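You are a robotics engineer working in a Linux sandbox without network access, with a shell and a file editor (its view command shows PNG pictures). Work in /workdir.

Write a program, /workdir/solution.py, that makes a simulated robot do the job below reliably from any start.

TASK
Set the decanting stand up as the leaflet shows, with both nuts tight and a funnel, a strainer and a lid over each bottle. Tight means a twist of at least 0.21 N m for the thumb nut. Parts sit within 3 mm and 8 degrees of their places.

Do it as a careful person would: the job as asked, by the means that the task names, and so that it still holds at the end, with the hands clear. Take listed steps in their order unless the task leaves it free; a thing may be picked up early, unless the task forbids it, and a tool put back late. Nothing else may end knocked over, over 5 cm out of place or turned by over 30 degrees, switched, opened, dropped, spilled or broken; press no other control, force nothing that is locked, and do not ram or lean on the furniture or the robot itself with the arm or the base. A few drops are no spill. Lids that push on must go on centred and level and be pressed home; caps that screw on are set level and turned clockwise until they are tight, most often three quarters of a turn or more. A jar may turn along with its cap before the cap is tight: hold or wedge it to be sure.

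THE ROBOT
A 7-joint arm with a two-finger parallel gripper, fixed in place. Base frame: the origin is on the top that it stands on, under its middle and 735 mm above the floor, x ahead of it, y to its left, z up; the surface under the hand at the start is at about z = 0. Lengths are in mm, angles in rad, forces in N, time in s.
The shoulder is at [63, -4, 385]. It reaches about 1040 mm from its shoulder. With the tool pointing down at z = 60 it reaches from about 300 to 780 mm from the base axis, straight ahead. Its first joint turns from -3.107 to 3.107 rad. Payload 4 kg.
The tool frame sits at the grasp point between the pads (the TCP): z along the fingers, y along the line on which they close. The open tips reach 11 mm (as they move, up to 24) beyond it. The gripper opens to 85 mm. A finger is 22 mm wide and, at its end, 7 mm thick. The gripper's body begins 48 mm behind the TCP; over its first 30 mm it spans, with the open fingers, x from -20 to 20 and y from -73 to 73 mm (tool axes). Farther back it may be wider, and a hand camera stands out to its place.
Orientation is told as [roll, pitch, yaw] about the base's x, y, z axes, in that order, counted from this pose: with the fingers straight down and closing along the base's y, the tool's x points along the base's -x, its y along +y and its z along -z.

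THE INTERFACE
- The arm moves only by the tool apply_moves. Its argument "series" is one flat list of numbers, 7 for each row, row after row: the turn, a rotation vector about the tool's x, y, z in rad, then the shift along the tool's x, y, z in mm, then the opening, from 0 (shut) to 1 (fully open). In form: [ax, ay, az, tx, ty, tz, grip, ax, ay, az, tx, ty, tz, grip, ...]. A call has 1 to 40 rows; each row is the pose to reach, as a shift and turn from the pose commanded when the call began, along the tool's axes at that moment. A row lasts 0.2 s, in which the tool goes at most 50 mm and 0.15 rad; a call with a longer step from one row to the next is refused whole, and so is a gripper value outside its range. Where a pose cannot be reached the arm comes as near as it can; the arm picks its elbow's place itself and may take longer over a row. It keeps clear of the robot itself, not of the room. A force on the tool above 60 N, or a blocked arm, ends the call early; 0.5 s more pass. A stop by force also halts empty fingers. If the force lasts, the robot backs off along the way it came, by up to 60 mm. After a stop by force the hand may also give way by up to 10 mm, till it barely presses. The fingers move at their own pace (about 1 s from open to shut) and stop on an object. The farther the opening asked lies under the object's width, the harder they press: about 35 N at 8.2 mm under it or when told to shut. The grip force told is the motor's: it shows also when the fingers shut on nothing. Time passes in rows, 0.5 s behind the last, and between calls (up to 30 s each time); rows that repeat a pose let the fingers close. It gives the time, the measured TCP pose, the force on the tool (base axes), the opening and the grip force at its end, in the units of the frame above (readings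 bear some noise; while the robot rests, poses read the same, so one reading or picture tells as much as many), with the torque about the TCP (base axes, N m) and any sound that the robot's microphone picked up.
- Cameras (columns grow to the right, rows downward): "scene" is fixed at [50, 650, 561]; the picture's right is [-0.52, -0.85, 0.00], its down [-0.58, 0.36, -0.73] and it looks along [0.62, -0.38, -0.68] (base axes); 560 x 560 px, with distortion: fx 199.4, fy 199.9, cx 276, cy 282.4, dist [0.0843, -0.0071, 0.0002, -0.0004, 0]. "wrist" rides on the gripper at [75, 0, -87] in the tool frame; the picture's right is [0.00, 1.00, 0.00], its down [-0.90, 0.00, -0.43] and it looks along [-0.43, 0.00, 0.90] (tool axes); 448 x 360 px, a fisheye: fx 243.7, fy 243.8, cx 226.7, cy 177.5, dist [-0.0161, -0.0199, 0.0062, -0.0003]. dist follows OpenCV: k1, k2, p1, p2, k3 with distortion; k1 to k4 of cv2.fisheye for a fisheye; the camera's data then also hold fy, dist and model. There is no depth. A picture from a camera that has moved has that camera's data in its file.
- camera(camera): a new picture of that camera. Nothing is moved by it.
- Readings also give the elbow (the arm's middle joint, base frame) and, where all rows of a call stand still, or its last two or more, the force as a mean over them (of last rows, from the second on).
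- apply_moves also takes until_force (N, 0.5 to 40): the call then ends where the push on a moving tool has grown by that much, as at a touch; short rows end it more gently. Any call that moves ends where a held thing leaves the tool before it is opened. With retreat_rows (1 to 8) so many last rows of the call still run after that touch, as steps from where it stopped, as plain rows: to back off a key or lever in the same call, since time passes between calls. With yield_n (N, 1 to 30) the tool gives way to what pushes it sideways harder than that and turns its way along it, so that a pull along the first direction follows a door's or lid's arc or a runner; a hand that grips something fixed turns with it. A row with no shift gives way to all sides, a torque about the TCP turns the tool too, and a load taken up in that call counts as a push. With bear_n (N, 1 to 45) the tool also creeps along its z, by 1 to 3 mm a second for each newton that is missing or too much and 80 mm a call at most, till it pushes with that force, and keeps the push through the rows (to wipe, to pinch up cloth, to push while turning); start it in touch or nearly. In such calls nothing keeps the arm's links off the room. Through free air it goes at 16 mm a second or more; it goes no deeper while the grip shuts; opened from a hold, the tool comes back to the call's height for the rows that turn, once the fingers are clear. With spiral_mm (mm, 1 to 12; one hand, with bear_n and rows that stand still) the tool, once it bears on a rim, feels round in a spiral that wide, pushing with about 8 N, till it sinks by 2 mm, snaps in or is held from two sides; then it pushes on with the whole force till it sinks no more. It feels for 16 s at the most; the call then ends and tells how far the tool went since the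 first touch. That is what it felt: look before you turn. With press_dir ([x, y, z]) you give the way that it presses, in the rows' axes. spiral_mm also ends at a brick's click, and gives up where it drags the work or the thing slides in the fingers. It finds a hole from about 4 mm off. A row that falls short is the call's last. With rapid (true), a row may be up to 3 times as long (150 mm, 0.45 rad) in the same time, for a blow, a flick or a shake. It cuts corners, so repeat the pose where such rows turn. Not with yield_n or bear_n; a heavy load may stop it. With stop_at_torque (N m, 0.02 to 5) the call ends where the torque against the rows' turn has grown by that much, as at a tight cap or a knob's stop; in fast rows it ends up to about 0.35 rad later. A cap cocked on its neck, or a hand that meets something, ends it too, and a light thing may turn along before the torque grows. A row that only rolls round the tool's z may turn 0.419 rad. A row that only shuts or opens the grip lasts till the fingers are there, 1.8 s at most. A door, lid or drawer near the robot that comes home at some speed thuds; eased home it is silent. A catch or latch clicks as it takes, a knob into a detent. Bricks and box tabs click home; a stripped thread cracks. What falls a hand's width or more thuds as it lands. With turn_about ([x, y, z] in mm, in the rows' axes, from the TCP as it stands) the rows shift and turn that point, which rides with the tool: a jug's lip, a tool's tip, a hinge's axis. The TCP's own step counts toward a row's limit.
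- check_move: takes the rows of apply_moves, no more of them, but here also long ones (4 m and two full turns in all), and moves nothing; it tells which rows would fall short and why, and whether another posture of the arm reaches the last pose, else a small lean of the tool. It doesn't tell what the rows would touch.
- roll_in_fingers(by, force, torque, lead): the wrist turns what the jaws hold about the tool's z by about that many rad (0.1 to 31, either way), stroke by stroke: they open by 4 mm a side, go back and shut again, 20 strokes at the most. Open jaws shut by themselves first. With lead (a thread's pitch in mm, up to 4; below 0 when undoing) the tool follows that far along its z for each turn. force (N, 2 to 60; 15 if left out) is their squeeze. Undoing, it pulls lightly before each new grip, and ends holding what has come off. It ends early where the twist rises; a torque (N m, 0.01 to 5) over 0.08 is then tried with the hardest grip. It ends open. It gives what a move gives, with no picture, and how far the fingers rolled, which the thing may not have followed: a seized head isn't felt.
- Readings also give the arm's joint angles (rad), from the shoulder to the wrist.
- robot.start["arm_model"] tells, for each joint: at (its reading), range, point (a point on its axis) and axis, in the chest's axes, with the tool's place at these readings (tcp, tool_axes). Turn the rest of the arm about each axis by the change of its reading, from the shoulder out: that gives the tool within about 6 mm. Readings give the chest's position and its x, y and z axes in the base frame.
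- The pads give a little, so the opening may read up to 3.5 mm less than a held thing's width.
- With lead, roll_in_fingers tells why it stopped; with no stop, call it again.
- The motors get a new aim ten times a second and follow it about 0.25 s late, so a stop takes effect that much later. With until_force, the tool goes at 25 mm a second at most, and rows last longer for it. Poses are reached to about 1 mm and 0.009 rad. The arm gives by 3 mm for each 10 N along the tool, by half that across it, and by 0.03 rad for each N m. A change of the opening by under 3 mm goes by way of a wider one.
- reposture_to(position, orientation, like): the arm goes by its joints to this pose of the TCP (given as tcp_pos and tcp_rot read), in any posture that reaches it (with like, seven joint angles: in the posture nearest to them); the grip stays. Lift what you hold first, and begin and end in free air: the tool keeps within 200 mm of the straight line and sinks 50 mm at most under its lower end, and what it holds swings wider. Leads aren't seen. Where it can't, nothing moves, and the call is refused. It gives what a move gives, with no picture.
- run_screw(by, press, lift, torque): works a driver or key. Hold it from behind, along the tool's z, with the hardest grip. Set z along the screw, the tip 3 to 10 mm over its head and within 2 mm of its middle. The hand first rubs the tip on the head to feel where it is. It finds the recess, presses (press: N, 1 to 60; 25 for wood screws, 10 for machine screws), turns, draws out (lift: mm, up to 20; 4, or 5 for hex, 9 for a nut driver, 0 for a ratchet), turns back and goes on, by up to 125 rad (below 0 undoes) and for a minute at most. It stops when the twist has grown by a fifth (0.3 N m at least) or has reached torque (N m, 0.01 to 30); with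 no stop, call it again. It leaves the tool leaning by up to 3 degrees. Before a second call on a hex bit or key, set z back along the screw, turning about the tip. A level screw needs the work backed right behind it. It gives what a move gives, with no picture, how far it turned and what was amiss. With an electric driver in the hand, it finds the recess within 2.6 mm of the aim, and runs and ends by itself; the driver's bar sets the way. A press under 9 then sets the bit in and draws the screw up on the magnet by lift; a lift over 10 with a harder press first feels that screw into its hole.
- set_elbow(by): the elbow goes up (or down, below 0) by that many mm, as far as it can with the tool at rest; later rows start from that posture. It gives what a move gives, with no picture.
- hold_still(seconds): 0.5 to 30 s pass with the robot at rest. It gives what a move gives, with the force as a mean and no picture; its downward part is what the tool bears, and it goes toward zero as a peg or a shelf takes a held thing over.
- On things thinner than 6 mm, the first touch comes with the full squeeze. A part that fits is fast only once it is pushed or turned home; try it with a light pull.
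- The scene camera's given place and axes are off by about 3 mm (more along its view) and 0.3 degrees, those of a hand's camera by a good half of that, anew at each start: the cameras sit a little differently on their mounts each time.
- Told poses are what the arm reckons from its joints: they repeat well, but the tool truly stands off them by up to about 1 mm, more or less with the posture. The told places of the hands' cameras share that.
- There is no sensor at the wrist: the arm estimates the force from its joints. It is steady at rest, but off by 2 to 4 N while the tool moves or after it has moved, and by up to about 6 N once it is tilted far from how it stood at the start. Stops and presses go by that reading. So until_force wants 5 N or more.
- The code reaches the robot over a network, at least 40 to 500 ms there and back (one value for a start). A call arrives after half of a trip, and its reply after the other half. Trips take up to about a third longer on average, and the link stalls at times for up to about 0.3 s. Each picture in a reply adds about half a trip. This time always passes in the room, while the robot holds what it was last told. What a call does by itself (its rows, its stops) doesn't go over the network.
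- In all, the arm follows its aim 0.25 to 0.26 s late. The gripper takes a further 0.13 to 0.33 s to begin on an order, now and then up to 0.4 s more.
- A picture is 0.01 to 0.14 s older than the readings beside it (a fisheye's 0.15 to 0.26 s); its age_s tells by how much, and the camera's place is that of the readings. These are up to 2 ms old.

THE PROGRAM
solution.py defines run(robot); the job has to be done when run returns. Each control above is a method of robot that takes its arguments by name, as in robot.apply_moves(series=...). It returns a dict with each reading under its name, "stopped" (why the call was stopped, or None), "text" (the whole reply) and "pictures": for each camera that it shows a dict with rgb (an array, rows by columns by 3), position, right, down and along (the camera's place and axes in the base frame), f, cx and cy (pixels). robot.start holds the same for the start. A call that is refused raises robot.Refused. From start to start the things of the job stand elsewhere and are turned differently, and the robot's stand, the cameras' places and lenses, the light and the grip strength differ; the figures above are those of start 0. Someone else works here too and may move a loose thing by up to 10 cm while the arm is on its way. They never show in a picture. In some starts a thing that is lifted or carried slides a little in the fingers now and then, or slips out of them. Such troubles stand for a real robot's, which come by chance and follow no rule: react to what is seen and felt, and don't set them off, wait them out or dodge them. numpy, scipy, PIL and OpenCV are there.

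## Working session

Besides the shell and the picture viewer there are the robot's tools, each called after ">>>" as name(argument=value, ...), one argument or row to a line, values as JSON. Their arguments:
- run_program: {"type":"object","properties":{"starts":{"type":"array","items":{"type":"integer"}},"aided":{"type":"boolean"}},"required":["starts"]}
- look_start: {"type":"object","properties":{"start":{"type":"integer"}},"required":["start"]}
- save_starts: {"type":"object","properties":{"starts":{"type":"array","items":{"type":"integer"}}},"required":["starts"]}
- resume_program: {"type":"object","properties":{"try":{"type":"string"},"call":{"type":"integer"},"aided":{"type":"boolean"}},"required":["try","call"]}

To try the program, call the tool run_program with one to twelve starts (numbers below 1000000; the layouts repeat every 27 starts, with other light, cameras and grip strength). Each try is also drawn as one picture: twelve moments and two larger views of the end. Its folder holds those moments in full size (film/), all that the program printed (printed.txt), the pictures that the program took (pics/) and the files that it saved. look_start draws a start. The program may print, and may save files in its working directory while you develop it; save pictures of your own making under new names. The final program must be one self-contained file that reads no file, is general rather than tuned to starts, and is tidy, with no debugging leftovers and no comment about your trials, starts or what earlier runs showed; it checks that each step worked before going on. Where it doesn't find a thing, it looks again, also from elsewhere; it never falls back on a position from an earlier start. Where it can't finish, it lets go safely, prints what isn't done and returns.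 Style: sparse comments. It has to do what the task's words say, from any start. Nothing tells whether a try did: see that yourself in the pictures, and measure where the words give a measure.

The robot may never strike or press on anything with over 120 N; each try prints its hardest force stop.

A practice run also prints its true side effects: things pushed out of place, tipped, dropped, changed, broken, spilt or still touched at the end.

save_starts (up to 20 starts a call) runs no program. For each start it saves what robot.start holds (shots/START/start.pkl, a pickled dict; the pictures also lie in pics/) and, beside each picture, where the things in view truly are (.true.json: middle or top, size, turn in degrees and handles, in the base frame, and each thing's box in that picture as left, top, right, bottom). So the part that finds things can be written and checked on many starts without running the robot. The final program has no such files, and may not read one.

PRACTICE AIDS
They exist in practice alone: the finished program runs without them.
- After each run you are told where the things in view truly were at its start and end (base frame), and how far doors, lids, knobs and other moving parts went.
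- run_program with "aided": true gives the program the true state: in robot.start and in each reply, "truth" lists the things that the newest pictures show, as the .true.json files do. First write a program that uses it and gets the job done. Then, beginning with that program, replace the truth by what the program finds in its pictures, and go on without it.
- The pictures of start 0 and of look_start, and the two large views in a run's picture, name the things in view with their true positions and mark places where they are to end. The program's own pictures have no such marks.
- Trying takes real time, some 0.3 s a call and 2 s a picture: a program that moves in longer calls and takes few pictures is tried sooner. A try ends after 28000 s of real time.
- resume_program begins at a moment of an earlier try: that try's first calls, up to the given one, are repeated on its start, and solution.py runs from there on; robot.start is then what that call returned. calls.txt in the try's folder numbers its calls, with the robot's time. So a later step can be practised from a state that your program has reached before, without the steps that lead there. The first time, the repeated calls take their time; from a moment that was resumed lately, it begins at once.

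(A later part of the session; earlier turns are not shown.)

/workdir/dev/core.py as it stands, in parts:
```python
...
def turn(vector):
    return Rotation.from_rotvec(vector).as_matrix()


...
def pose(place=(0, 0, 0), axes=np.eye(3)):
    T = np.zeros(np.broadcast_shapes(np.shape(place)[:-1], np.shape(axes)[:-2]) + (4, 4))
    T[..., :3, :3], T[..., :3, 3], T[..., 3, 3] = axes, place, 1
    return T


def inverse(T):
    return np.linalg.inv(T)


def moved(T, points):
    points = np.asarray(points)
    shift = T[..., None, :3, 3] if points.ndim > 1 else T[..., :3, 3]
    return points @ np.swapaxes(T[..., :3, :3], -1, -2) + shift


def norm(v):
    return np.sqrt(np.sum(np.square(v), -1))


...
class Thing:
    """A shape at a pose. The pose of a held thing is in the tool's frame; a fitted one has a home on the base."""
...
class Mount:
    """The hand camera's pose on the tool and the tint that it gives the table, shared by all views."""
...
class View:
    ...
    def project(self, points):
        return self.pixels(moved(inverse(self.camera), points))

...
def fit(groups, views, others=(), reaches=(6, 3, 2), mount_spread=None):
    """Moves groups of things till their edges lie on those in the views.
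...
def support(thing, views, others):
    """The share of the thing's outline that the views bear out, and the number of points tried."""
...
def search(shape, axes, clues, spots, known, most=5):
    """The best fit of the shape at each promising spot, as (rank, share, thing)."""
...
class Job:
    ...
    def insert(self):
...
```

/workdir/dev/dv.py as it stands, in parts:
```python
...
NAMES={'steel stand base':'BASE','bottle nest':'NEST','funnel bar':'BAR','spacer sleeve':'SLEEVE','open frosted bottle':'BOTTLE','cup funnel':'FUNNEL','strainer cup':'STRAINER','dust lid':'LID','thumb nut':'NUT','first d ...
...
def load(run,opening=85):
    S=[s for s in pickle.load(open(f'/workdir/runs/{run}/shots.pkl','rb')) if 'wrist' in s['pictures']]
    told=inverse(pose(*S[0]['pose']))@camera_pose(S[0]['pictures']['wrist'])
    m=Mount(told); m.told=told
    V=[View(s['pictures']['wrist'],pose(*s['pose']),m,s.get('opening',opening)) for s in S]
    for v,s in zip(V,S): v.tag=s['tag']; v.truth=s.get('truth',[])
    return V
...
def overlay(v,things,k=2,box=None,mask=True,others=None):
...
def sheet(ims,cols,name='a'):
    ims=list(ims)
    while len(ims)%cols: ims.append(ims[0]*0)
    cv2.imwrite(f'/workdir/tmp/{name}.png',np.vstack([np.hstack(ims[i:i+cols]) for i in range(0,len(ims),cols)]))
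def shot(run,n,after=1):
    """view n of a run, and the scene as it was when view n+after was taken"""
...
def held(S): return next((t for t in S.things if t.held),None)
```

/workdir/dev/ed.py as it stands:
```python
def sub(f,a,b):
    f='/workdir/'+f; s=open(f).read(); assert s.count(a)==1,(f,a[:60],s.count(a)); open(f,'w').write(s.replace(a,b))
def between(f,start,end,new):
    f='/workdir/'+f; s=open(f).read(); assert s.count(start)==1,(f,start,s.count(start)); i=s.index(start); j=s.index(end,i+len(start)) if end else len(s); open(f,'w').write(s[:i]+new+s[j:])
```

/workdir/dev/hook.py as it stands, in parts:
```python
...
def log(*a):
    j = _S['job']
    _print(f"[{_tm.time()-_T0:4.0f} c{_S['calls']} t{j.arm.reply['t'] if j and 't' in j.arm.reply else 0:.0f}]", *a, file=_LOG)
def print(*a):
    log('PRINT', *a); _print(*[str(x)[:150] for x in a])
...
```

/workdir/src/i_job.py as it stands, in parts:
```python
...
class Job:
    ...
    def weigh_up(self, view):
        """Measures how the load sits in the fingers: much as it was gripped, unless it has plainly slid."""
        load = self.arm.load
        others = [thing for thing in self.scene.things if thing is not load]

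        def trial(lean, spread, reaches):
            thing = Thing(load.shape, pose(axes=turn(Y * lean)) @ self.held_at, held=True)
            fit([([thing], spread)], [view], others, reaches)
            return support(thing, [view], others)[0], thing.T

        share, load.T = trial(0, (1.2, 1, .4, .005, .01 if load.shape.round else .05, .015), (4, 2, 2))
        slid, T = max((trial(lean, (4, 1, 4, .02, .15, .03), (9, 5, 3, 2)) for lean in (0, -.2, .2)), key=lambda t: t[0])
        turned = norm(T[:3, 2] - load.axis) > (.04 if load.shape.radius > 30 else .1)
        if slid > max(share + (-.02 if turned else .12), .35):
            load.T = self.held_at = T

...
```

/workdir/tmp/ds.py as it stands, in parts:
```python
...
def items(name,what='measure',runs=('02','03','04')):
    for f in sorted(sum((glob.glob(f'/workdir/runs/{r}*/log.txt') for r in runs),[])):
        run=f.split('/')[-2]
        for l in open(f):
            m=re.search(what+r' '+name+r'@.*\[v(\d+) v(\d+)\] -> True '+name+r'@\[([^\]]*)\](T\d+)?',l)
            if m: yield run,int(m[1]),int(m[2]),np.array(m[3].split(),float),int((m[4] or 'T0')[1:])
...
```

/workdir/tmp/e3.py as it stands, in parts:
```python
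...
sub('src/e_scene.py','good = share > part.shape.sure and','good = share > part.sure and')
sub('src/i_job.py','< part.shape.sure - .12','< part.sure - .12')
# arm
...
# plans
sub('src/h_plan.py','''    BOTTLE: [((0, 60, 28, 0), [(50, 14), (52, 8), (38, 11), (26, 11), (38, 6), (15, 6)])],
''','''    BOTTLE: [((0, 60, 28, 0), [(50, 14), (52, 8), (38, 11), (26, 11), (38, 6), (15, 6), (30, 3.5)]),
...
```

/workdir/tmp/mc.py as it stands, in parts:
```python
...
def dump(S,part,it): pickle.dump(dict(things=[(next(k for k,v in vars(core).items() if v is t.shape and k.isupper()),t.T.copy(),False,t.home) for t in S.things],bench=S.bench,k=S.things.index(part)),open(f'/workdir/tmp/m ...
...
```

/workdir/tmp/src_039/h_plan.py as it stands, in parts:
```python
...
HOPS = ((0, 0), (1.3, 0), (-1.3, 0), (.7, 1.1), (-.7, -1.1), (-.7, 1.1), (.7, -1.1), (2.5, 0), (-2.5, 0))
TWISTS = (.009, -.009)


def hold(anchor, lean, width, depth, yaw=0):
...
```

View /workdir/tmp/a.png

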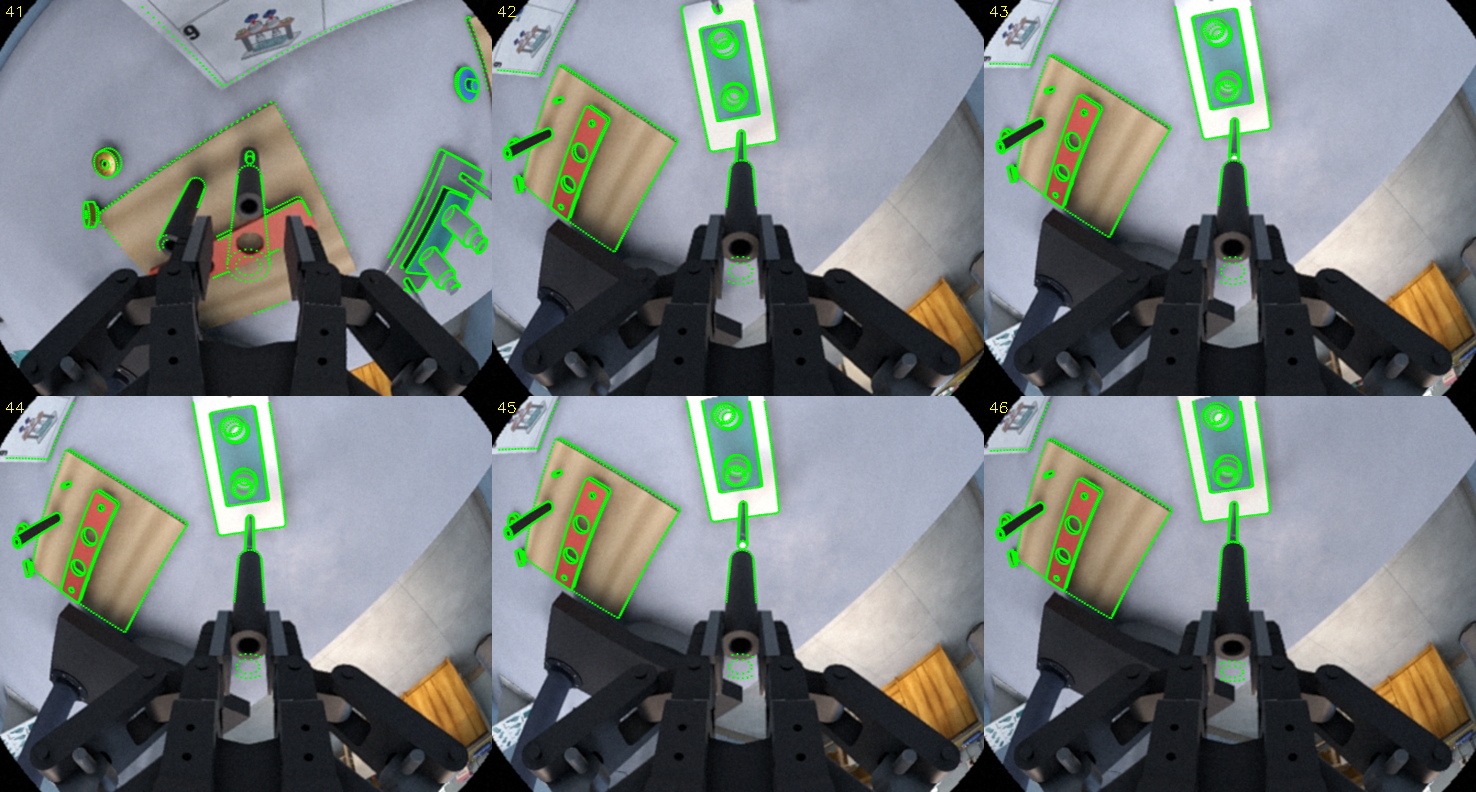

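```bash
cd /workdir && cat tmp/ds.py dev/dv.py; grep -h "SLID" runs/0{20,21,24,38,39}_*/log.txt | wc -l; grep "SLID" runs/0{20,21,24,38,39}_*/log.txt | sed -E 's/runs\///; s/\/log.txt:\[[^]]*\]//' | cut -c1-110
```

```text
import sys,re,glob,os; sys.path.insert(0,'/workdir/dev')
from dv import *
def items(name,what='measure',runs=('02','03','04')):
    for f in sorted(sum((glob.glob(f'/workdir/runs/{r}*/log.txt') for r in runs),[])):
        run=f.split('/')[-2]
        for l in open(f):
            m=re.search(what+r' '+name+r'@.*\[v(\d+) v(\d+)\] -> True '+name+r'@\[([^\]]*)\](T\d+)?',l)
            if m: yield run,int(m[1]),int(m[2]),np.array(m[3].split(),float),int((m[4] or 'T0')[1:])
def get(run,a,b,c,shape):
    va,_=shot(run,a,2); vb,S=shot(run,b,1); vb.mount=va.mount
    ts=[t for t in S.all(shape) if not t.held and norm(t.centre-c)<3]
    return [va,vb],S,(ts[0] if ts else None)
import pickle,sys,time,json
sys.path.insert(0,'/workdir/dev')
from core import *
np.set_printoptions(precision=2,suppress=True,linewidth=170)
NAMES={'steel stand base':'BASE','bottle nest':'NEST','funnel bar':'BAR','spacer sleeve':'SLEEVE','open frosted bottle':'BOTTLE','cup funnel':'FUNNEL','strainer cup':'STRAINER','dust lid':'LID','thumb nut':'NUT','first decanting stand parts board':'PEG_BOARD','second decanting stand parts board':'TUBE_BOARD'}
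import core
def load(run,opening=85):
    S=[s for s in pickle.load(open(f'/workdir/runs/{run}/shots.pkl','rb')) if 'wrist' in s['pictures']]
    told=inverse(pose(*S[0]['pose']))@camera_pose(S[0]['pictures']['wrist'])
    m=Mount(told); m.told=told
    V=[View(s['pictures']['wrist'],pose(*s['pose']),m,s.get('opening',opening)) for s in S]
    for v,s in zip(V,S): v.tag=s['tag']; v.truth=s.get('truth',[])
    return V
def truths(V):
    d={}
    for v in V:
        for t in v.truth: d[(t['name'],tuple(t['centre']))]=t
    return list(d.values())
def things_of(ts):
    out=[]
    for t in ts:
        if t['name'] in NAMES:
            sh=getattr(core,NAMES[t['name']]); c=np.array(t['centre'],float); R=turn(Z*np.radians(t['yaw']))
            if 'board' in t['name']: c[2]=4
            th=Thing(sh,pose(c-R@sh.centre,R)); th.truth=t; out.append(th)
    return out
def overlay(v,things,k=2,box=None,mask=True,others=None):
    im=cv2.resize(v.rgb[...,::-1],None,fx=k,fy=k,interpolation=cv2.INTER_CUBIC)
    if mask:
        cs,_=cv2.findContours(cv2.resize(v.free.astype('u1'),None,fx=k,fy=k,interpolation=0),cv2.RETR_LIST,cv2.CHAIN_APPROX_NONE); cv2.drawContours(im,cs,-1,(255,0,255),1)
    for t in things:
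        if not in_view(t,v): continue
        p,uv,n,w=visible_edges(t,v,things if others is None else others)
        for a in (uv+.5)*k-.5: cv2.circle(im,(int(a[0]*8),int(a[1]*8)),8 if k>2.5 else 4,(0,255,0),-1,cv2.LINE_AA,3)
    if box is not None:
        c=v.project(box[0]); h=box[1]; pad=int(400*k)
        im=cv2.copyMakeBorder(im,pad,pad,pad,pad,0); x,y=(c*k).astype(int)+pad; h=int(h*k); im=im[y-h:y+h,x-h:x+h]
    return im
def sheet(ims,cols,name='a'):
    ims=list(ims)
    while len(ims)%cols: ims.append(ims[0]*0)
    cv2.imwrite(f'/workdir/tmp/{name}.png',np.vstack([np.hstack(ims[i:i+cols]) for i in range(0,len(ims),cols)]))
def shot(run,n,after=1):
    """view n of a run, and the scene as it was when view n+after was taken"""
    import glob
    d=pickle.load(open(sorted(glob.glob(f"/workdir/runs/{run}*"))[0]+f'/v/{n}.pkl','rb'))
    try: e=pickle.load(open(sorted(glob.glob(f"/workdir/runs/{run}*"))[0]+f'/v/{n+after}.pkl','rb'))
    except Exception: e=d
    m=Mount(e['mount'],cv2.imread(sorted(glob.glob(f'/workdir/runs/{run}*'))[0]+'/pics/000_wrist.png')[...,::-1]); m.told=d['told']; v=View(d['pic'],d['tool'] if 'tool' in d else camera_pose(d['pic'])@inverse(d['told']),m,d['opening']); v.truth=d['truth'] or []; v.n=n; v.call=d['call']
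    S=Scene(); S.bench=e['bench']; S.things=[Thing(getattr(core,a),T,h,home) for a,T,h,home in e['things']]
    return v,S
def held(S): return next((t for t in S.things if t.held),None)
62
020_start10 weigh_up v64 -> None [ 3.3 -0.1 30.8]t25 0.76 SLID
020_start17 weigh_up v63 -> None [-0.6 -0.  28.9]t3 0.75 SLID
020_start26 weigh_up v97 -> None [-3.4  0.  29.7]t15 0.65 SLID
020_start26 weigh_up v143 -> None [ 3.2  0.3 40.1]t8 0.54 SLID
020_start5 weigh_up v35 -> None [24.6  0.6 48.9]t43 0.61 SLID
020_start5 weigh_up v36 -> None [26.4 -0.1 44.4]t44 0.68 SLID
020_start5 weigh_up v117 -> None [ 0.7  0.  42.2]t0 0.64 SLID
020_start8 weigh_up v118 -> None [ 9.6  0.6 48.9]t23 0.69 SLID
021_start28 weigh_up v50 -> None [27.2  0.1 61.6]t30 0.62 SLID
021_start28 weigh_up v51 -> None [28.1 -0.1 59.5]t32 0.65 SLID
021_start29 weigh_up v115 -> None [ 2.7  0.2 40.4]t11 0.64 SLID
021_start34 weigh_up v125 -> None [-18.8   0.1  35.4]t38 0.52 SLID
021_start36 weigh_up v120 -> None [ 1.1  0.5 39.9]t7 0.32 SLID
021_start36 weigh_up v121 -> None [-5.4 -0.8 42. ]t3 0.70 SLID
021_start40 weigh_up v111 -> None [ 4.2 -0.1 39.2]t13 0.54 SLID
021_start40 weigh_up v118 -> None [ 1.2 -0.2 37.8]t8 0.60 SLID
021_start41 weigh_up v24 -> None [-0.2  0.  30.5]t1 0.82 SLID
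021_start42 weigh_up v41 -> None [ 40.9  -0.4 -10.5]t61 0.54 SLID
021_start42 weigh_up v46 -> None [36.8 -0.6 37.9]t55 0.46 SLID
021_start42 weigh_up v48 -> None [34.7 -0.  45.8]t52 0.43 SLID
021_start42 weigh_up v122 -> None [-1.2 -0.3 38.6]t0 0.58 SLID
021_start42 weigh_up v128 -> None [-1.3  0.  38.6]t1 0.56 SLID
021_start51 weigh_up v36 -> None [-21.5   0.7  21.9]t81 0.55 SLID
021_start51 weigh_up v37 -> None [-16.1   0.2  17.1]t82 0.50 SLID
021_start51 weigh_up v66 -> None [-0.3  0.1 28.8]t5 0.72 SLID
021_start51 weigh_up v116 -> None [ 0.7 -0.  38.4]t9 0.54 SLID
024_start102 weigh_up v70 -> None [ 2.3  0.1 31.8]t24 0.75 SLID
024_start82 weigh_up v61 -> None [11.6 -0.1 24.9]t25 0.68 SLID
024_start84 weigh_up v67 -> None [17.9  0.3 22.9]t57 0.45 SLID
024_start84 weigh_up v68 -> None [17.2  0.1 25.2]t56 0.50 SLID
024_start84 weigh_up v82 -> None [-3.  -0.  30.7]t3 0.62 SLID
024_start93 weigh_up v113 -> None [-17.1  -0.4  46.3]t28 0.67 SLID
024_start93 weigh_up v130 -> None [-0.3 -0.1 41.5]t1 0.60 SLID
024_start95 weigh_up v82 -> None [-1.4  0.  26.9]t5 0.65 SLID
024_start95 weigh_up v100 -> None [-2.6 -0.2 67.9]t3 0.55 SLID
038_start1039 weigh_up v107 -> None [ 3.3 -0.2 39.9]t13 0.53 SLID
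038_start1039 weigh_up v114 -> None [ 1.4 -0.3 37.7]t9 0.57 SLID
038_start1065 weigh_up v41 -> None [-46.3   0.3 -16.8]t53 0.56 SLID
038_start1065 weigh_up v46 -> None [-39.   -0.2  51.6]t52 0.48 SLID
038_start1065 weigh_up v47 -> None [-44.9  -0.7  50. ]t57 0.48 SLID
038_start1065 weigh_up v48 -> None [-39.   -0.4  55.4]t51 0.47 SLID
038_start1065 weigh_up v111 -> None [-17.5  -0.3  45.5]t31 0.69 SLID
038_start1073 weigh_up v80 -> None [-4.2  0.4 70.2]t3 0.54 SLID
038_start1101 weigh_up v120 -> None [-0.4 -0.  40.5]t0 0.60 SLID
038_start1101 weigh_up v128 -> None [-0.9 -0.1 40.6]t0 0.65 SLID
038_start1101 weigh_up v144 -> None [-0.5 -0.1 40.9]t0 0.61 SLID
038_start1101 weigh_up v153 -> None [-1.4 -0.1 39.2]t0 0.59 SLID
038_start1113 weigh_up v91 -> None [-1.6  0.6 67.3]t2 0.53 SLID
039_start132 weigh_up v115 -> None [ 1.  -0.1 38.1]t8 0.58 SLID
039_start134 weigh_up v42 -> None [  3.5   0.3 101.1]t5 0.57 SLID
039_start134 weigh_up v44 -> None [  8.    0.4 103.5]t9 0.60 SLID
039_start134 weigh_up v46 -> None [ 14.8   0.  101.7]t15 0.56 SLID
039_start134 weigh_up v48 -> None [ 19.6   0.7 102. ]t19 0.63 SLID
039_start134 weigh_up v50 -> None [ 24.9  -0.6 102.7]t21 0.68 SLID
039_start134 weigh_up v133 -> None [ 2.6  0.2 41.9]t12 0.55 SLID
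039_start134 weigh_up v134 -> None [-0.7  0.2 37.5]t11 0.55 SLID
039_start134 weigh_up v136 -> None [-2.2  0.1 40.1]t7 0.68 SLID
039_start136 weigh_up v29 -> None [-1.  -0.1 55.1]t1 0.67 SLID
039_start136 weigh_up v61 -> None [ 0.8 -0.  29. ]t5 0.74 SLID
039_start137 weigh_up v62 -> None [ 0.3  0.  32.9]t22 0.68 SLID
039_start137 weigh_up v100 -> None [-9.7  0.1 45.3]t19 0.61 SLID
039_start137 weigh_up v122 -> None [ 1.8  0.2 41. ]t11 0.58 SLID
```

```bash
cd /workdir && export OPENBLAS_NUM_THREADS=1 && cat > tmp/w1.py <<'E'
import sys; sys.path.insert(0,'/workdir/tmp')
from ds import *
INV={v:k for k,v in NAMES.items()}
rows=[]
for f in sorted(sum((glob.glob(f'/workdir/runs/{r}*/log.txt') for r in ('020','021','024','025','026','027','028','029','038','039')),[])):
    run=f.split('/')[-2]; first=False
    for l in open(f):
        if ' take ' in l and '-> None' in l: first=True
        m=re.search(r'weigh_up v(\d+) .*\]t\d+ ([\d.-]+) (SLID)?',l)
        if m:
            n=int(m[1]); d=pickle.load(open(f'/workdir/runs/{run}/v/{n}.pkl','rb'))
            h=[t for t in d['things'] if t[2]]
            if not h: continue
            name,T0=h[0][:2]; sh=getattr(core,name)
            c=moved(d['tool']@T0,sh.centre); tr=[np.array(t['centre'],float) for t in d['truth'] or [] if t['name']==INV[name]]
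            t=min(tr,key=lambda x:norm(x-c)) if tr else None
            tl=None if t is None or norm(t-c)>60 else moved(inverse(d['tool']),t)
            rows.append(dict(run=run,n=n,name=name,first=first,T0=T0,true=tl,share=float(m[2]),slid=bool(m[3]))); first=False
pickle.dump(rows,open('/workdir/tmp/wu.pkl','wb'))
print(len(rows),sum(r['first'] for r in rows))
for name in ('NEST','BOTTLE','SLEEVE','BAR','NUT','FUNNEL','STRAINER','LID'):
    R=[r for r in rows if r['name']==name and r['first'] and r['true'] is not None]; sh=getattr(core,name)
    E=np.array([r['true']-moved(r['T0'],sh.centre) for r in R]); med=np.median(E,0)
    print(name,len(R),'med',med,'share med',np.median([r['share'] for r in R]))
    for r,e in zip(R,E):
        if norm(e-med)>2.5: print('    ',r['run'],r['n'],e-med,r['share'],r['slid'])
E
python3 tmp/w1.py
```

```text
1454 841
NEST 65 med [-0.13  0.03 -0.39] share med 0.78
BOTTLE 115 med [0.09 0.04 0.16] share med 0.65
     025_start117 77 [ 0.36  0.18 26.77] 0.41 True
     029_start126 58 [ -8.44   0.08 -13.43] 0.16 False
SLEEVE 93 med [-0.01 -0.11  0.07] share med 0.78
BAR 51 med [ 0.08 -0.1  -0.14] share med 0.81
NUT 99 med [ 0.06  0.01 -0.06] share med 0.66
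     024_start84 91 [-0.41 -0.49 -4.1 ] 0.58 False
     024_start84 99 [-0.46 -0.62 -3.7 ] 0.49 False
     024_start84 107 [-0.21 -0.05 -4.58] 0.59 False
     024_start84 115 [-0.49  0.03 -4.32] 0.59 False
     024_start84 123 [-0.2   0.41 -4.44] 0.54 False
     029_start119 122 [ 1.51 -0.29  2.35] 0.47 False
     029_start119 135 [0.92 0.25 2.41] 0.45 False
     038_start1101 70 [ 1.74  0.11 -4.06] 0.57 False
FUNNEL 72 med [0.13 0.06 0.02] share med 0.57
     038_start1048 87 [-0.04 -0.42 -2.68] 0.63 False
STRAINER 98 med [ 0.18 -0.04  0.11] share med 0.69
     021_start36 120 [-7.99  0.68 -3.14] 0.32 True
LID 81 med [-0.12 -0.08 -0.21] share med 0.56
     024_start93 130 [-0.87  1.14  4.03] 0.6 True
```

```bash
cd /workdir && export OPENBLAS_NUM_THREADS=1 && cat > tmp/w2.py <<'E'
import sys; sys.path.insert(0,'/workdir/tmp')
from ds import *
ims=[]
for run,n in [('039_start134',42),('025_start117',77),('029_start126',58),('021_start36',120),('024_start93',130),('038_start1048',87)]:
    v,S=shot(run,n,0); L=held(S); others=[t for t in S.things if t is not L]
    down=-v.tool[2,:3]; out=[]
    for slide in (0,8,16,24,32):
        for lean in (0,-.2,.2):
            th=Thing(L.shape,pose(slide*down,turn(Y*lean))@L.T,held=True)
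            fit([([th],(4,1,4,.02,.15,.03))],[v],others,(9,5,3,2))
            out.append((support(th,[v],others)[0],slide,lean,th))
    out.sort(key=lambda o:-o[0]); print(run,n,L.shape.name,down)
    for s,sl,le,th in out[:4]: print('   ',round(s,2),sl,le,th.centre-L.centre,round(np.degrees(norm(th.axis-L.axis)),1))
    ims.append(overlay(v,[out[0][3]],2,None,True,S.things[:1])[160:640,250:650])
sheet(ims,3)
E
python3 tmp/w2.py
```

```text
039_start134 42 sleeve [ 0. -0.  1.]
    0.83 8 0 [ 0.33  0.12 12.11] 0.2
    0.82 16 0 [-0.61  0.12 13.97] 0.5
    0.76 16 -0.2 [-1.44  0.1  14.37] 0.2
    0.67 8 -0.2 [-1.42  0.09 12.38] 1.8
025_start117 77 bottle [0.01 0.   1.  ]
    0.65 32 0 [-0.77  0.09 27.96] 0.3
    0.64 24 0 [-0.06  0.04 26.79] 0.5
    0.61 32 -0.2 [-0.66  0.12 31.98] 2.9
    0.56 16 0 [-2.33  0.   20.77] 6.9
029_start126 58 bottle [0.2  0.   0.98]
    0.3 0 0 [-5.63 -0.26  3.04] 2.5
    0.28 0 0.2 [-1.01  1.84  2.3 ] 9.2
    0.28 0 -0.2 [-2.86  0.02 -3.73] 17.5
    0.27 8 -0.2 [-3.86  0.1   8.06] 4.9
021_start36 120 strainer [ 0.55 -0.    0.83]
    0.37 8 -0.2 [-2.31 -0.28 10.75] 6.2
    0.34 0 -0.2 [-5.69  0.63 -4.49] 26.9
    0.31 0 0 [-0.75  0.26  7.16] 1.3
    0.3 16 -0.2 [ 0.23 -1.64 15.65] 27.3
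024_start93 130 lid [-0.  0.  1.]
    0.61 8 0 [-1.04 -0.09  6.21] 0.1
    0.6 0 0 [-0.66 -0.08  5.42] 0.7
    0.6 8 -0.2 [-1.27 -0.06  6.6 ] 0.6
    0.59 0 0.2 [-0.25 -0.09  4.62] 2.2
038_start1048 87 funnel [ 0. -0.  1.]
    0.68 0 0 [-1.02  0.02 -1.2 ] 1.1
    0.68 0 -0.2 [-1.13 -0.01 -1.12] 1.2
    0.67 8 0 [-1.14 -0.02 -1.03] 1.1
    0.67 0 0.2 [-0.88  0.03 -1.33] 0.9
```

View /workdir/tmp/a.png

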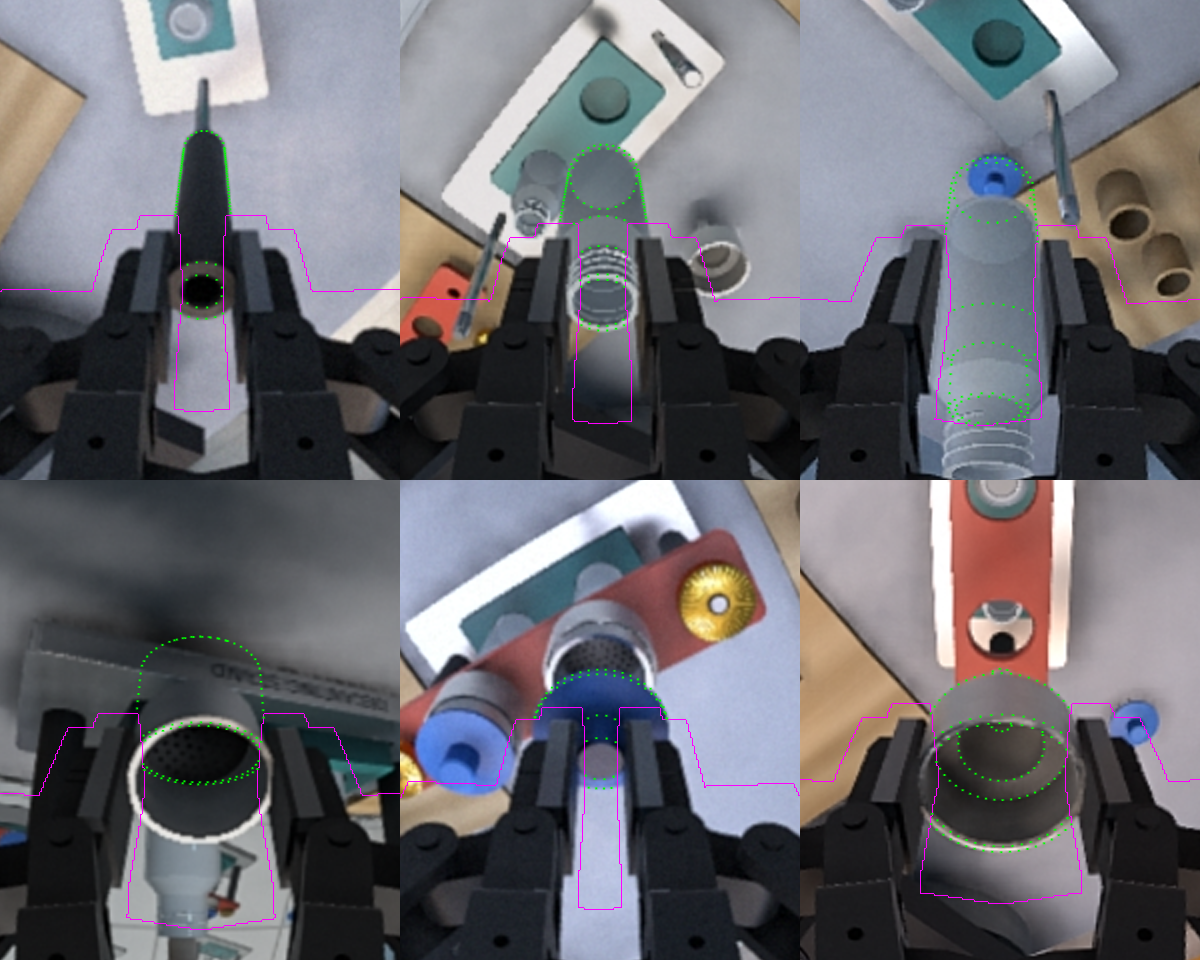

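```bash
cd /workdir && export OPENBLAS_NUM_THREADS=1 && cat > tmp/w3.py <<'E'
import sys; sys.path.insert(0,'/workdir/tmp')
from ds import *
rows=[r for r in pickle.load(open('/workdir/tmp/wu.pkl','rb')) if r['first']]
part=int(sys.argv[1]); out=[]
SL=[(0,0),(0,9),(0,18),(0,27),(0,-10),(8,0),(-8,0),(-8,-10),(8,10)]
for r in rows[part::2]:
    v,S=shot(r['run'],r['n'],0); L=held(S); others=[t for t in S.things if t is not L]
    def trial(x,z,lean,spread,reaches):
        th=Thing(L.shape,pose([x,0,z],turn(Y*lean))@r['T0'],held=True); fit([([th],spread)],[v],others,reaches)
        return support(th,[v],others)+(th.T,)
    t=time.time()
    r['nom']=trial(0,0,0,(1.2,1,.4,.005,.01 if L.shape.round else .05,.015),(4,2,2))
    r['alt']={(x,z,le):trial(x,z,le,(4,1,4,.02,.15,.03),(9,5,3,2)) for x,z in SL for le in (0,-.2,.2)}
    r['time']=time.time()-t; out.append(r)
pickle.dump(out,open(f'/workdir/tmp/wu{part}.pkl','wb'))
E
(python3 tmp/w3.py 0 & python3 tmp/w3.py 1; wait) 2>&1 | tail -3
```

```text
    m=Mount(e['mount'],cv2.imread(sorted(glob.glob(f'/workdir/runs/{run}*'))[0]+'/pics/000_wrist.png')[...,::-1]); m.told=d['told']; v=View(d['pic'],d['tool'] if 'tool' in d else camera_pose(d['pic'])@inverse(d['told']),m,d['opening']); v.truth=d['truth'] or []; v.n=n; v.call=d['call']
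                       ~~~~~~~~~~~~~~~~~~~~~~~~~~~~~~~~~~~~~~~~~~~~~~~~~~~~~~~~~~~~~~~~~~~~~~~~~~~~~~~^^^^^^^^^^
TypeError: 'NoneType' object is not subscriptable
```

```bash
cd /workdir && export OPENBLAS_NUM_THREADS=1 && for d in runs/02*; do [ -f $d/pics/000_wrist.png ] || echo -n "$(basename $d) "; done; echo; ls runs/020_start10/ runs/020_start10/pics | head -20; python3 - <<'E'
import sys; sys.path.insert(0,'dev')
from ed import *
sub('dev/dv.py',"""m=Mount(e['mount'],cv2.imread(sorted(glob.glob(f'/workdir/runs/{run}*'))[0]+'/pics/000_wrist.png')[...,::-1]);""","""im0=cv2.imread(sorted(glob.glob(f'/workdir/runs/{run}*'))[0]+'/pics/000_wrist.png'); m=Mount(e['mount'],d['pic']['rgb'] if im0 is None else im0[...,::-1]);""")
E
(python3 tmp/w3.py 0 & python3 tmp/w3.py 1; wait) 2>&1 | tail -3
```

```text
023_start76 026_start114 027_start117 028_start117 
runs/020_start10/:
calls.txt
film
film.png
log.txt
pics
printed.txt
solution.py
v

runs/020_start10/pics:
000_scene.json
000_scene.png
000_wrist.json
000_wrist.png
004_wrist.json
004_wrist.png
006_wrist.json
006_wrist.png
009_wrist.json
[ WARN:0@102.090] global loadsave.cpp:275 findDecoder imread_('/workdir/runs/028_start117/pics/000_wrist.png'): can't open/read file: check file path/integrity
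[ WARN:0@104.324] global loadsave.cpp:275 findDecoder imread_('/workdir/runs/026_start114/pics/000_wrist.png'): can't open/read file: check file path/integrity
[ WARN:0@104.796] global loadsave.cpp:275 findDecoder imread_('/workdir/runs/028_start117/pics/000_wrist.png'): can't open/read file: check file path/integrity
```

```bash
cd /workdir && export OPENBLAS_NUM_THREADS=1 && cat > tmp/w4.py <<'E'
import sys; sys.path.insert(0,'/workdir/tmp')
from ds import *
R=sum((pickle.load(open(f'/workdir/tmp/wu{k}.pkl','rb')) for k in (0,1)),[])
print(len(R),np.mean([r['time'] for r in R]))
def decide(r,keys,pen):
    sh=getattr(core,r['name']); share,_,T=r['nom']
    k=max(keys,key=lambda k:r['alt'][k][0]-pen*(k[:2]!=(0,0))); s,_,A=r['alt'][k]; s-=pen*(k[:2]!=(0,0))
    turned=norm(A[:3,2]-T[:3,2])>(.04 if sh.radius>30 else .1)
    return (A,s,k) if s>max(share+(-.02 if turned else .12),.35) else (T,share,None)
for r in R:
    sh=getattr(core,r['name']); allk=list(r['alt']); old=decide(r,allk[:3],0); new=decide(r,allk,.08)
    if old[2]!=new[2]:
        f=lambda d:(f"{d[1]:.2f} {d[2]} d{moved(d[0],sh.centre)-moved(r['T0'],sh.centre)} a{np.degrees(norm(d[0][:3,2]-r['T0'][:3,2])):.0f}"+('' if r['true'] is None else f" err {norm(moved(d[0],sh.centre)-r['true']):.1f}"))
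        print(r['run'],r['n'],r['name'],f"nom {r['nom'][0]:.2f} OLD",f(old),'NEW',f(new),int(r['nom'][1]),int(r['alt'][new[2]][1]) if new[2] else '')
E
python3 tmp/w4.py
```

```text
841 0.4825073121985981
025_start117 77 BOTTLE nom 0.28 OLD 0.41 (0, 0, 0.2) d[-0.3  -0.66  6.63] a13 err 20.3 NEW 0.58 (0, 27, -0.2) d[-0.61  0.09 27.57] a0 err 1.3 73 92
029_start126 58 BOTTLE nom 0.16 OLD 0.16 None d[-0.98 -0.02  0.02] a0 err 15.2 NEW 0.44 (-8, -10, -0.2) d[-10.38  -0.26 -12.22] a0 err 2.3 120 64
039_start134 42 SLEEVE nom 0.51 OLD 0.57 (0, 0, 0) d[-1.42  0.12  3.53] a5 NEW 0.75 (0, 9, 0) d[ 0.22  0.12 12.31] a0 57 61
```

```bash
cd /workdir && export OPENBLAS_NUM_THREADS=1 && python3 - <<'E'
import sys; sys.path.insert(0,'dev')
from ed import *
between('src/i_job.py',"        def trial(lean, spread, reaches):","        turned = norm(T[:3, 2]","""        def trial(slide, lean, spread, reaches):
            thing = Thing(load.shape, pose(slide, turn(Y * lean)) @ self.held_at, held=True)
            fit([([thing], spread)], [view], others, reaches)
            return support(thing, [view], others)[0] - .08 * any(slide), thing.T

        share, load.T = trial(SLIDES[0], 0, (1.2, 1, .4, .005, .01 if load.shape.round else .05, .015), (4, 2, 2))
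        slid, T = max((trial(slide, lean, (4, 1, 4, .02, .15, .03), (9, 5, 3, 2))
                       for slide in SLIDES for lean in (0, -.2, .2)), key=lambda t: t[0])
""")
sub('src/h_plan.py',"TWISTS = (.009, -.009)\n","TWISTS = (.009, -.009)\nSLIDES = ((0, 0, 0), (0, 0, 9), (0, 0, 18), (0, 0, 27), (0, 0, -10), (8, 0, 0), (-8, 0, 0), (8, 0, 10), (-8, 0, -10))\n")
E
python3 dev/build.py hook; sh tmp/sum.sh 039 '' 170 | grep -v "039_start134" | awk 'length>0' | head -120
```

```text
1939 lines
== 039_start130 14 installs
c200 feelt0 23 3 -> True bar 7.7 7.9 7.5 7.2 7.7 7.2 0.1 err [ 1.3 -0.5 -0.1]
c396 set_aside -> None 
c457 lose lid@[768.8 221.8 11. ] -> None 
c457 PRINT Setback: the lid was not gripped as planned
c497 PRINT The stand is set up.
c497 END cpu 89 MB 448
== 039_start131 14 installs
c246 PRINT Setback: the nut is not where it was
c253 lose nut@[ 55.7 495.1 7. ] -> None 
c397 set_aside -> None 
c478 PRINT The stand is set up.
c478 END cpu 91 MB 436
== 039_start132 14 installs
c115 set_aside -> None 
c137 set_aside -> None 
c235 feelt0 23 3 -> True bar 8.0 -0.2 err [0.2 0.2 0.2]
c263 feelt45 8 3 -> True nut 6.9 7.4 0.6 err [ 0.1 -0.9 -0.9]
c453 weigh_up v115 -> None [ 1. -0.1 38.1]t8 0.58 SLID
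c498 PRINT The stand is set up.
c498 END cpu 107 MB 446
== 039_start133 14 installs
c114 feelt22 12 3 -> True bottle 9.2 0.3 err [ 0.5 -0.1 -0.1]
c252 PRINT Setback: the nut slipped out of the fingers
c252 lose nut@[ 1.6 0. 23.2] [-137.5 286.5 52. ] -> None 
c395 travel short [314.3 311. 218.3]t0 [513.8 252.5 192.4]t0 211 [0.469, 0.716, -0.061, 1.548, 0.058, 0.873, -0.136]
c395 PRINT Setback: the strainer slipped out of the fingers
c395 lose strainer@[ 0.2 0. 29.8] [513.8 252.5 192.4] -> None 
c482 PRINT The stand is set up.
c482 END cpu 93 MB 448
c133 weigh_up v42 -> None [ 3.5 0.3 101.1]t5 0.57 SLID
c171 feelt5 125 3 -> False sleeve 98.7 96.8 99.6 98.5 99.8 98.2 100.5 99.9 101.9 101.6 102.7 101.9 103.8 103.7 105.9 105.8 10.0 9.9 err [-5.4 0.1 -9.5]
c173 weigh_up v44 -> None [ 8. 0.4 103.5]t9 0.60 SLID
c211 feelt9 125 4.50 -> False sleeve 102.1 101.9 103.2 102.9 100.2 99.8 102.9 102.8 104.6 103.2 105.1 104.3 107.0 106.8 110.6 110.5 7.4 7.3 err [-7.1 -0.9 -6.3]
c213 weigh_up v46 -> None [ 14.8 0. 101.7]t15 0.56 SLID
c251 feelt15 125 6 -> False sleeve 113.0 112.5 112.1 111.8 109.5 108.3 111.5 111.6 110.6 110.3 111.4 110.8 112.8 112.8 116.9 116.9 117.1 117.0 err [ -33.6 0.5 -112.2]
c253 weigh_up v48 -> None [ 19.6 0.7 102. ]t19 0.63 SLID
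c293 feelt19 125 6 -> False sleeve 131.8 110.8 110.4 110.7 110.6 107.7 107.8 109.4 109.7 111.1 110.6 109.7 109.6 110.8 110.5 114.3 114.2 116.4 99.8 98.3 err [-35.7 -1.3 -
c294 PRINT Setback: the sleeve does not go in
c295 weigh_up v50 -> None [ 24.9 -0.6 102.7]t21 0.68 SLID
c303 set_aside -> None 
c361 check_move would fall short: row 9 (row 9: joint 4 at its end (1 is at the shoulder); short by 4.0 mm and 1.728 rad; another posture of the arm reaches the last pose
c375 feelt17 23 3 -> True bar 8.2 0.8 err [-0.7 0.1 -0.6]
c480 PRINT Setback: the funnel is not where it was
c487 lose funnel@[808.4 91.5 31.6] -> None 
c589 set_aside -> None 
c652 weigh_up v133 -> None [ 2.6 0.2 41.9]t12 0.55 SLID
c655 weigh_up v134 -> None [-0.7 0.2 37.5]t11 0.55 SLID
c694 feelt11 6 3 -> False lid 8.0 7.7 7.4 7.3 8.0 7.7 7.7 7.7 7.2 7.7 7.2 7.6 6.9 7.0 7.6 7.3 8.1 3.7 3.4 err [-1.7 0.3 -3.7]
c696 weigh_up v136 -> None [-2.2 0.1 40.1]t7 0.68 SLID
c717 PRINT The stand is set up.
c717 END cpu 137 MB 448
== 039_start135 14 installs
c51 PRINT Setback: the fingers did not get round the nest
c58 lose nest@[198.7 156.8 16.1] -> None 
c113 feelt11 12 3 -> True bottle 9.3 8.9 9.2 9.2 0.6 err [-1.2 -0.3 -0.4]
c141 feelt0 12 3 -> True bottle 9.0 0.3 err [-0.2 0.2 -0.3]
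c471 PRINT The stand is set up.
c471 END cpu 93 MB 450
== 039_start136 14 installs
c89 weigh_up v29 -> None [-1. -0.1 55.1]t1 0.67 SLID
c95 feelt1 12 3 -> True bottle 9.1 0.6 err [ 0.2 -0.2 -0.6]
c219 weigh_up v61 -> None [ 0.8 -0. 29. ]t5 0.74 SLID
c265 lose nut@[-88.5 344.3 6.9] -> None 
c265 PRINT Setback: the nut was not gripped as planned
c416 set_aside -> None 
c497 PRINT The stand is set up.
c497 END cpu 115 MB 447
== 039_start137 14 installs
c211 check_move would fall short: row 12, 13, 14, 15, 16, 17 (row 12: joint 6, 7 at its end (1 is at the shoulder); short by 5.0 mm and 0.454 rad; another posture of the 
c214 weigh_up v62 -> None [ 0.3 0. 32.9]t22 0.68 SLID
c251 feelt22 8 3 -> True nut 5.3 5.6 5.5 5.4 5.3 5.3 5.2 5.3 5.5 5.4 5.4 5.4 5.1 5.2 5.2 5.3 -2.2 err [-2.8 0.2 3.4]
c287 PRINT Setback: the nut is not where it was
c294 lose nut@[-59.1 508.5 6.9] -> None 
c406 weigh_up v100 -> None [-9.7 0.1 45.3]t19 0.61 SLID
c414 set_aside -> None 
c459 set_aside -> None 
c498 weigh_up v122 -> None [ 1.8 0.2 41. ]t11 0.58 SLID
c543 PRINT The stand is set up.
c543 END cpu 94 MB 447
== 039_start138 14 installs
c100 feelt0 12 3 -> True bottle 8.3 8.4 9.3 9.1 -2.2 err [-0.6 -0.1 2.2]
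c132 feelt0 12 3 -> True bottle 9.6 9.1 9.2 0.4 err [ 1.1 0.3 -0.4]
c402 set_aside -> None 
c483 PRINT The stand is set up.
c483 END cpu 91 MB 451
== 039_start139 14 installs
c121 feelt0 12 3 -> True bottle 9.3 9.3 9.3 9.3 0.5 err [-0. -0.1 -0.5]
c196 feelt1 23 3 -> True bar 7.0 0.4 err [-0.1 -0.2 -0.4]
c319 feelt0 40 3 -> True funnel 5.2 -0.1 err [-0.7 -0.3 0. ]
c347 feelt11 40 3 -> True funnel 6.2 0.2 err [-0.4 0.5 -0.2]
c459 PRINT The stand is set up.
c459 END cpu 85 MB 446
== 039_start140 14 installs
c79 PRINT Setback: the fingers did not get round the bottle
c104 set_aside -> None 
c367 travel short [305.5 317.3 233.8]t11 [436.7 395.5 217.6]t11 154 [0.883, 0.641, 0.035, 1.62, 0.112, 0.717, -0.578]
c367 PRINT Setback: the funnel slipped out of the fingers
c367 lose funnel@[-4.4 0. 35.6] [436.7 395.5 217.6] -> None 
c394 set_aside -> None 
c469 set_aside -> None 
c550 PRINT The stand is set up.
c550 END cpu 110 MB 443
```

```bash
cd /workdir && export OPENBLAS_NUM_THREADS=1 && grep -B3 -A6 "v133 ->" runs/039_start134/log.txt | cut -c1-170; grep -B3 -A3 "v122 ->" runs/039_start137/log.txt | cut -c1-170;  grep -B3 -A3 "v115 ->" runs/039_start132/log.txt | cut -c1-170; grep -B3 -A5 "v62 ->" runs/039_start137/log.txt | cut -c1-170; cat > tmp/w5.py <<'E'
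import sys; sys.path.insert(0,'/workdir/tmp')
from ds import *
ims=[]
for run,n in eval(sys.argv[1]):
    v,S=shot(run,n,1); L=held(S) or held(shot(run,n,0)[1]); c=v.project(moved(v.tool,L.centre))
    for th in ([],[L]):
        im=overlay(v,th,3,(moved(v.tool,L.centre),50),False,S.things[:1]).copy(); cv2.putText(im,f'{run[-4:]} {n}',(4,16),0,.5,(0,255,255),1); ims.append(im)
sheet(ims[::2]+ims[1::2],len(ims)//2)
E
python3 tmp/w5.py "[('039_start134',133),('039_start134',136),('039_start137',122),('039_start132',115),('039_start137',62)]"
```

```text
[2829 c637 t1419] install lid -> None 
[2836 c641 t1425] measure lid@[570.3 119.2  17.9]T33 [v130 v131] -> True lid@[569.3 118.3  17.8]T34 0.65
[2850 c649 t1437] take lid@[569.3 118.3  17.8]T34 [v130 v131] plan2.4 -> None tool [559.2 112.7  69. ]t24 o13.9 lean23 q[-0.209, 0.93, -0.391, 1.986, -0.389, -0.058, -0.3
[2858 c652 t1441] weigh_up v133 -> None [ 2.6  0.2 41.9]t12 0.55 SLID
[2858 c652 t1441] track_stand [v133] -> 0.61 [420.8 110.9   0. ] 45.4
[2863 c655 t1444] weigh_up v134 -> None [-0.7  0.2 37.5]t11 0.55 SLID
[2863 c655 t1444] track_stand [v134] -> 0.63 [420.6 111.    0. ] 45.5
[2869 c658 t1447] weigh_up v135 -> None [-0.4  0.  37.5]t11 0.43 [ 0.3 -0.2 -0.1]
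[2869 c658 t1447] track_stand [v135] -> 0.72 [421.1 110.9   0. ] 45.3
[3002 c694 t1496] feel_in [440.2 139.3 185.9]t11 6 3 -> False lid 8.0 7.7 7.4 7.3 8.0 7.7 7.7 7.7 7.2 7.7 7.2 7.6 6.9 7.0 7.6 7.3 8.1 3.7 3.4 err [-1.7  0.3 -3.7]
[2324 c483 t1172] install strainer -> None 
[2334 c487 t1178] measure lid@[471.4 279.   18.4]T35 [v119 v120] -> True lid@[469.5 277.8  17.8]T36 0.67
[2352 c495 t1192] take lid@[469.5 277.8  17.8]T36 [v119 v120] plan2.7 -> None tool [459.1 272.4  67.4]t23 o14.0 lean23 q[0.33, 0.89, -0.34, 2.133, -0.668, -0.321, -0.422]
[2363 c498 t1196] weigh_up v122 -> None [ 1.8  0.2 41. ]t11 0.58 SLID
[2363 c498 t1196] track_stand [v122] -> 0.60 [339.9 329.5  -0.4] 0.1
[2369 c501 t1199] weigh_up v123 -> None [ 1.8  0.4 41.1]t11 0.52 [-0.   0.3  0. ]
[2369 c501 t1199] track_stand [v123] -> 0.61 [340.2 329.6  -0.4] 0.2
[2491 c438 t1335] install strainer -> None 
[2501 c442 t1343] measure lid@[601.7 154.8  11. ] [v112 v113] -> True lid@[601.9 155.1  10.8] 0.77
[2516 c450 t1358] take lid@[601.9 155.1  10.8] [v112 v113] plan0.3 -> None tool [602.7 155.4  61.2]t0 o14.1 lean0 q[0.349, 1.014, 0.131, 1.412, -0.166, 0.726, 0.188]
[2523 c453 t1362] weigh_up v115 -> None [ 1.  -0.1 38.1]t8 0.58 SLID
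[2523 c453 t1362] track_stand [v115] -> 0.70 [288.4 205.4  -0.3] -53.7
[2529 c456 t1366] weigh_up v116 -> None [ 1.1 -0.1 38.2]t8 0.60 [ 0.1 -0.   0. ]
[2530 c456 t1366] track_stand [v116] -> 0.69 [288.7 205.6  -0.3] -53.8
[ 798 c202 t349] measure nut@[ 90.  549.2   7. ] [v59 v60] -> True nut@[ 91.1 550.5   6.8] 0.79
[ 818 c210 t362] take nut@[ 91.1 550.5   6.8] [v59 v60] plan2.9 -> None tool [ 83.4 553.1  52.7]t23 o27.6 lean23 q[1.829, 1.136, 0.229, 1.244, 0.168, 0.969, 0.97]
[ 823 c211 t362] check_move would fall short: row 12, 13, 14, 15, 16, 17 (row 12: joint 6, 7 at its end (1 is at the shoulder); short by 5.0 mm and 0.454 rad; another pos
[ 848 c214 t370] weigh_up v62 -> None [ 0.3  0.  32.9]t22 0.68 SLID
[ 848 c214 t370] track_stand [v62] -> 0.71 [340.1 329.4  -0.4] 0.0
[ 855 c217 t373] weigh_up v63 -> None [ 0.3  0.  32.9]t22 0.68 [-0. -0.  0.]
[ 855 c217 t373] track_stand [v63] -> 0.71 [340.1 329.7  -0.4] 0.0
[ 966 c251 t418] feel_in [270.  330.1 161.7]t22 8 3 -> True nut 5.3 5.6 5.5 5.4 5.3 5.3 5.2 5.3 5.5 5.4 5.4 5.4 5.1 5.2 5.2 5.3 -2.2 err [-2.8  0.2  3.4]
[ 983 c258 t428] track_stand [v64 v65] -> 0.73 [340.2 330.1  -0.4] -0.0
```

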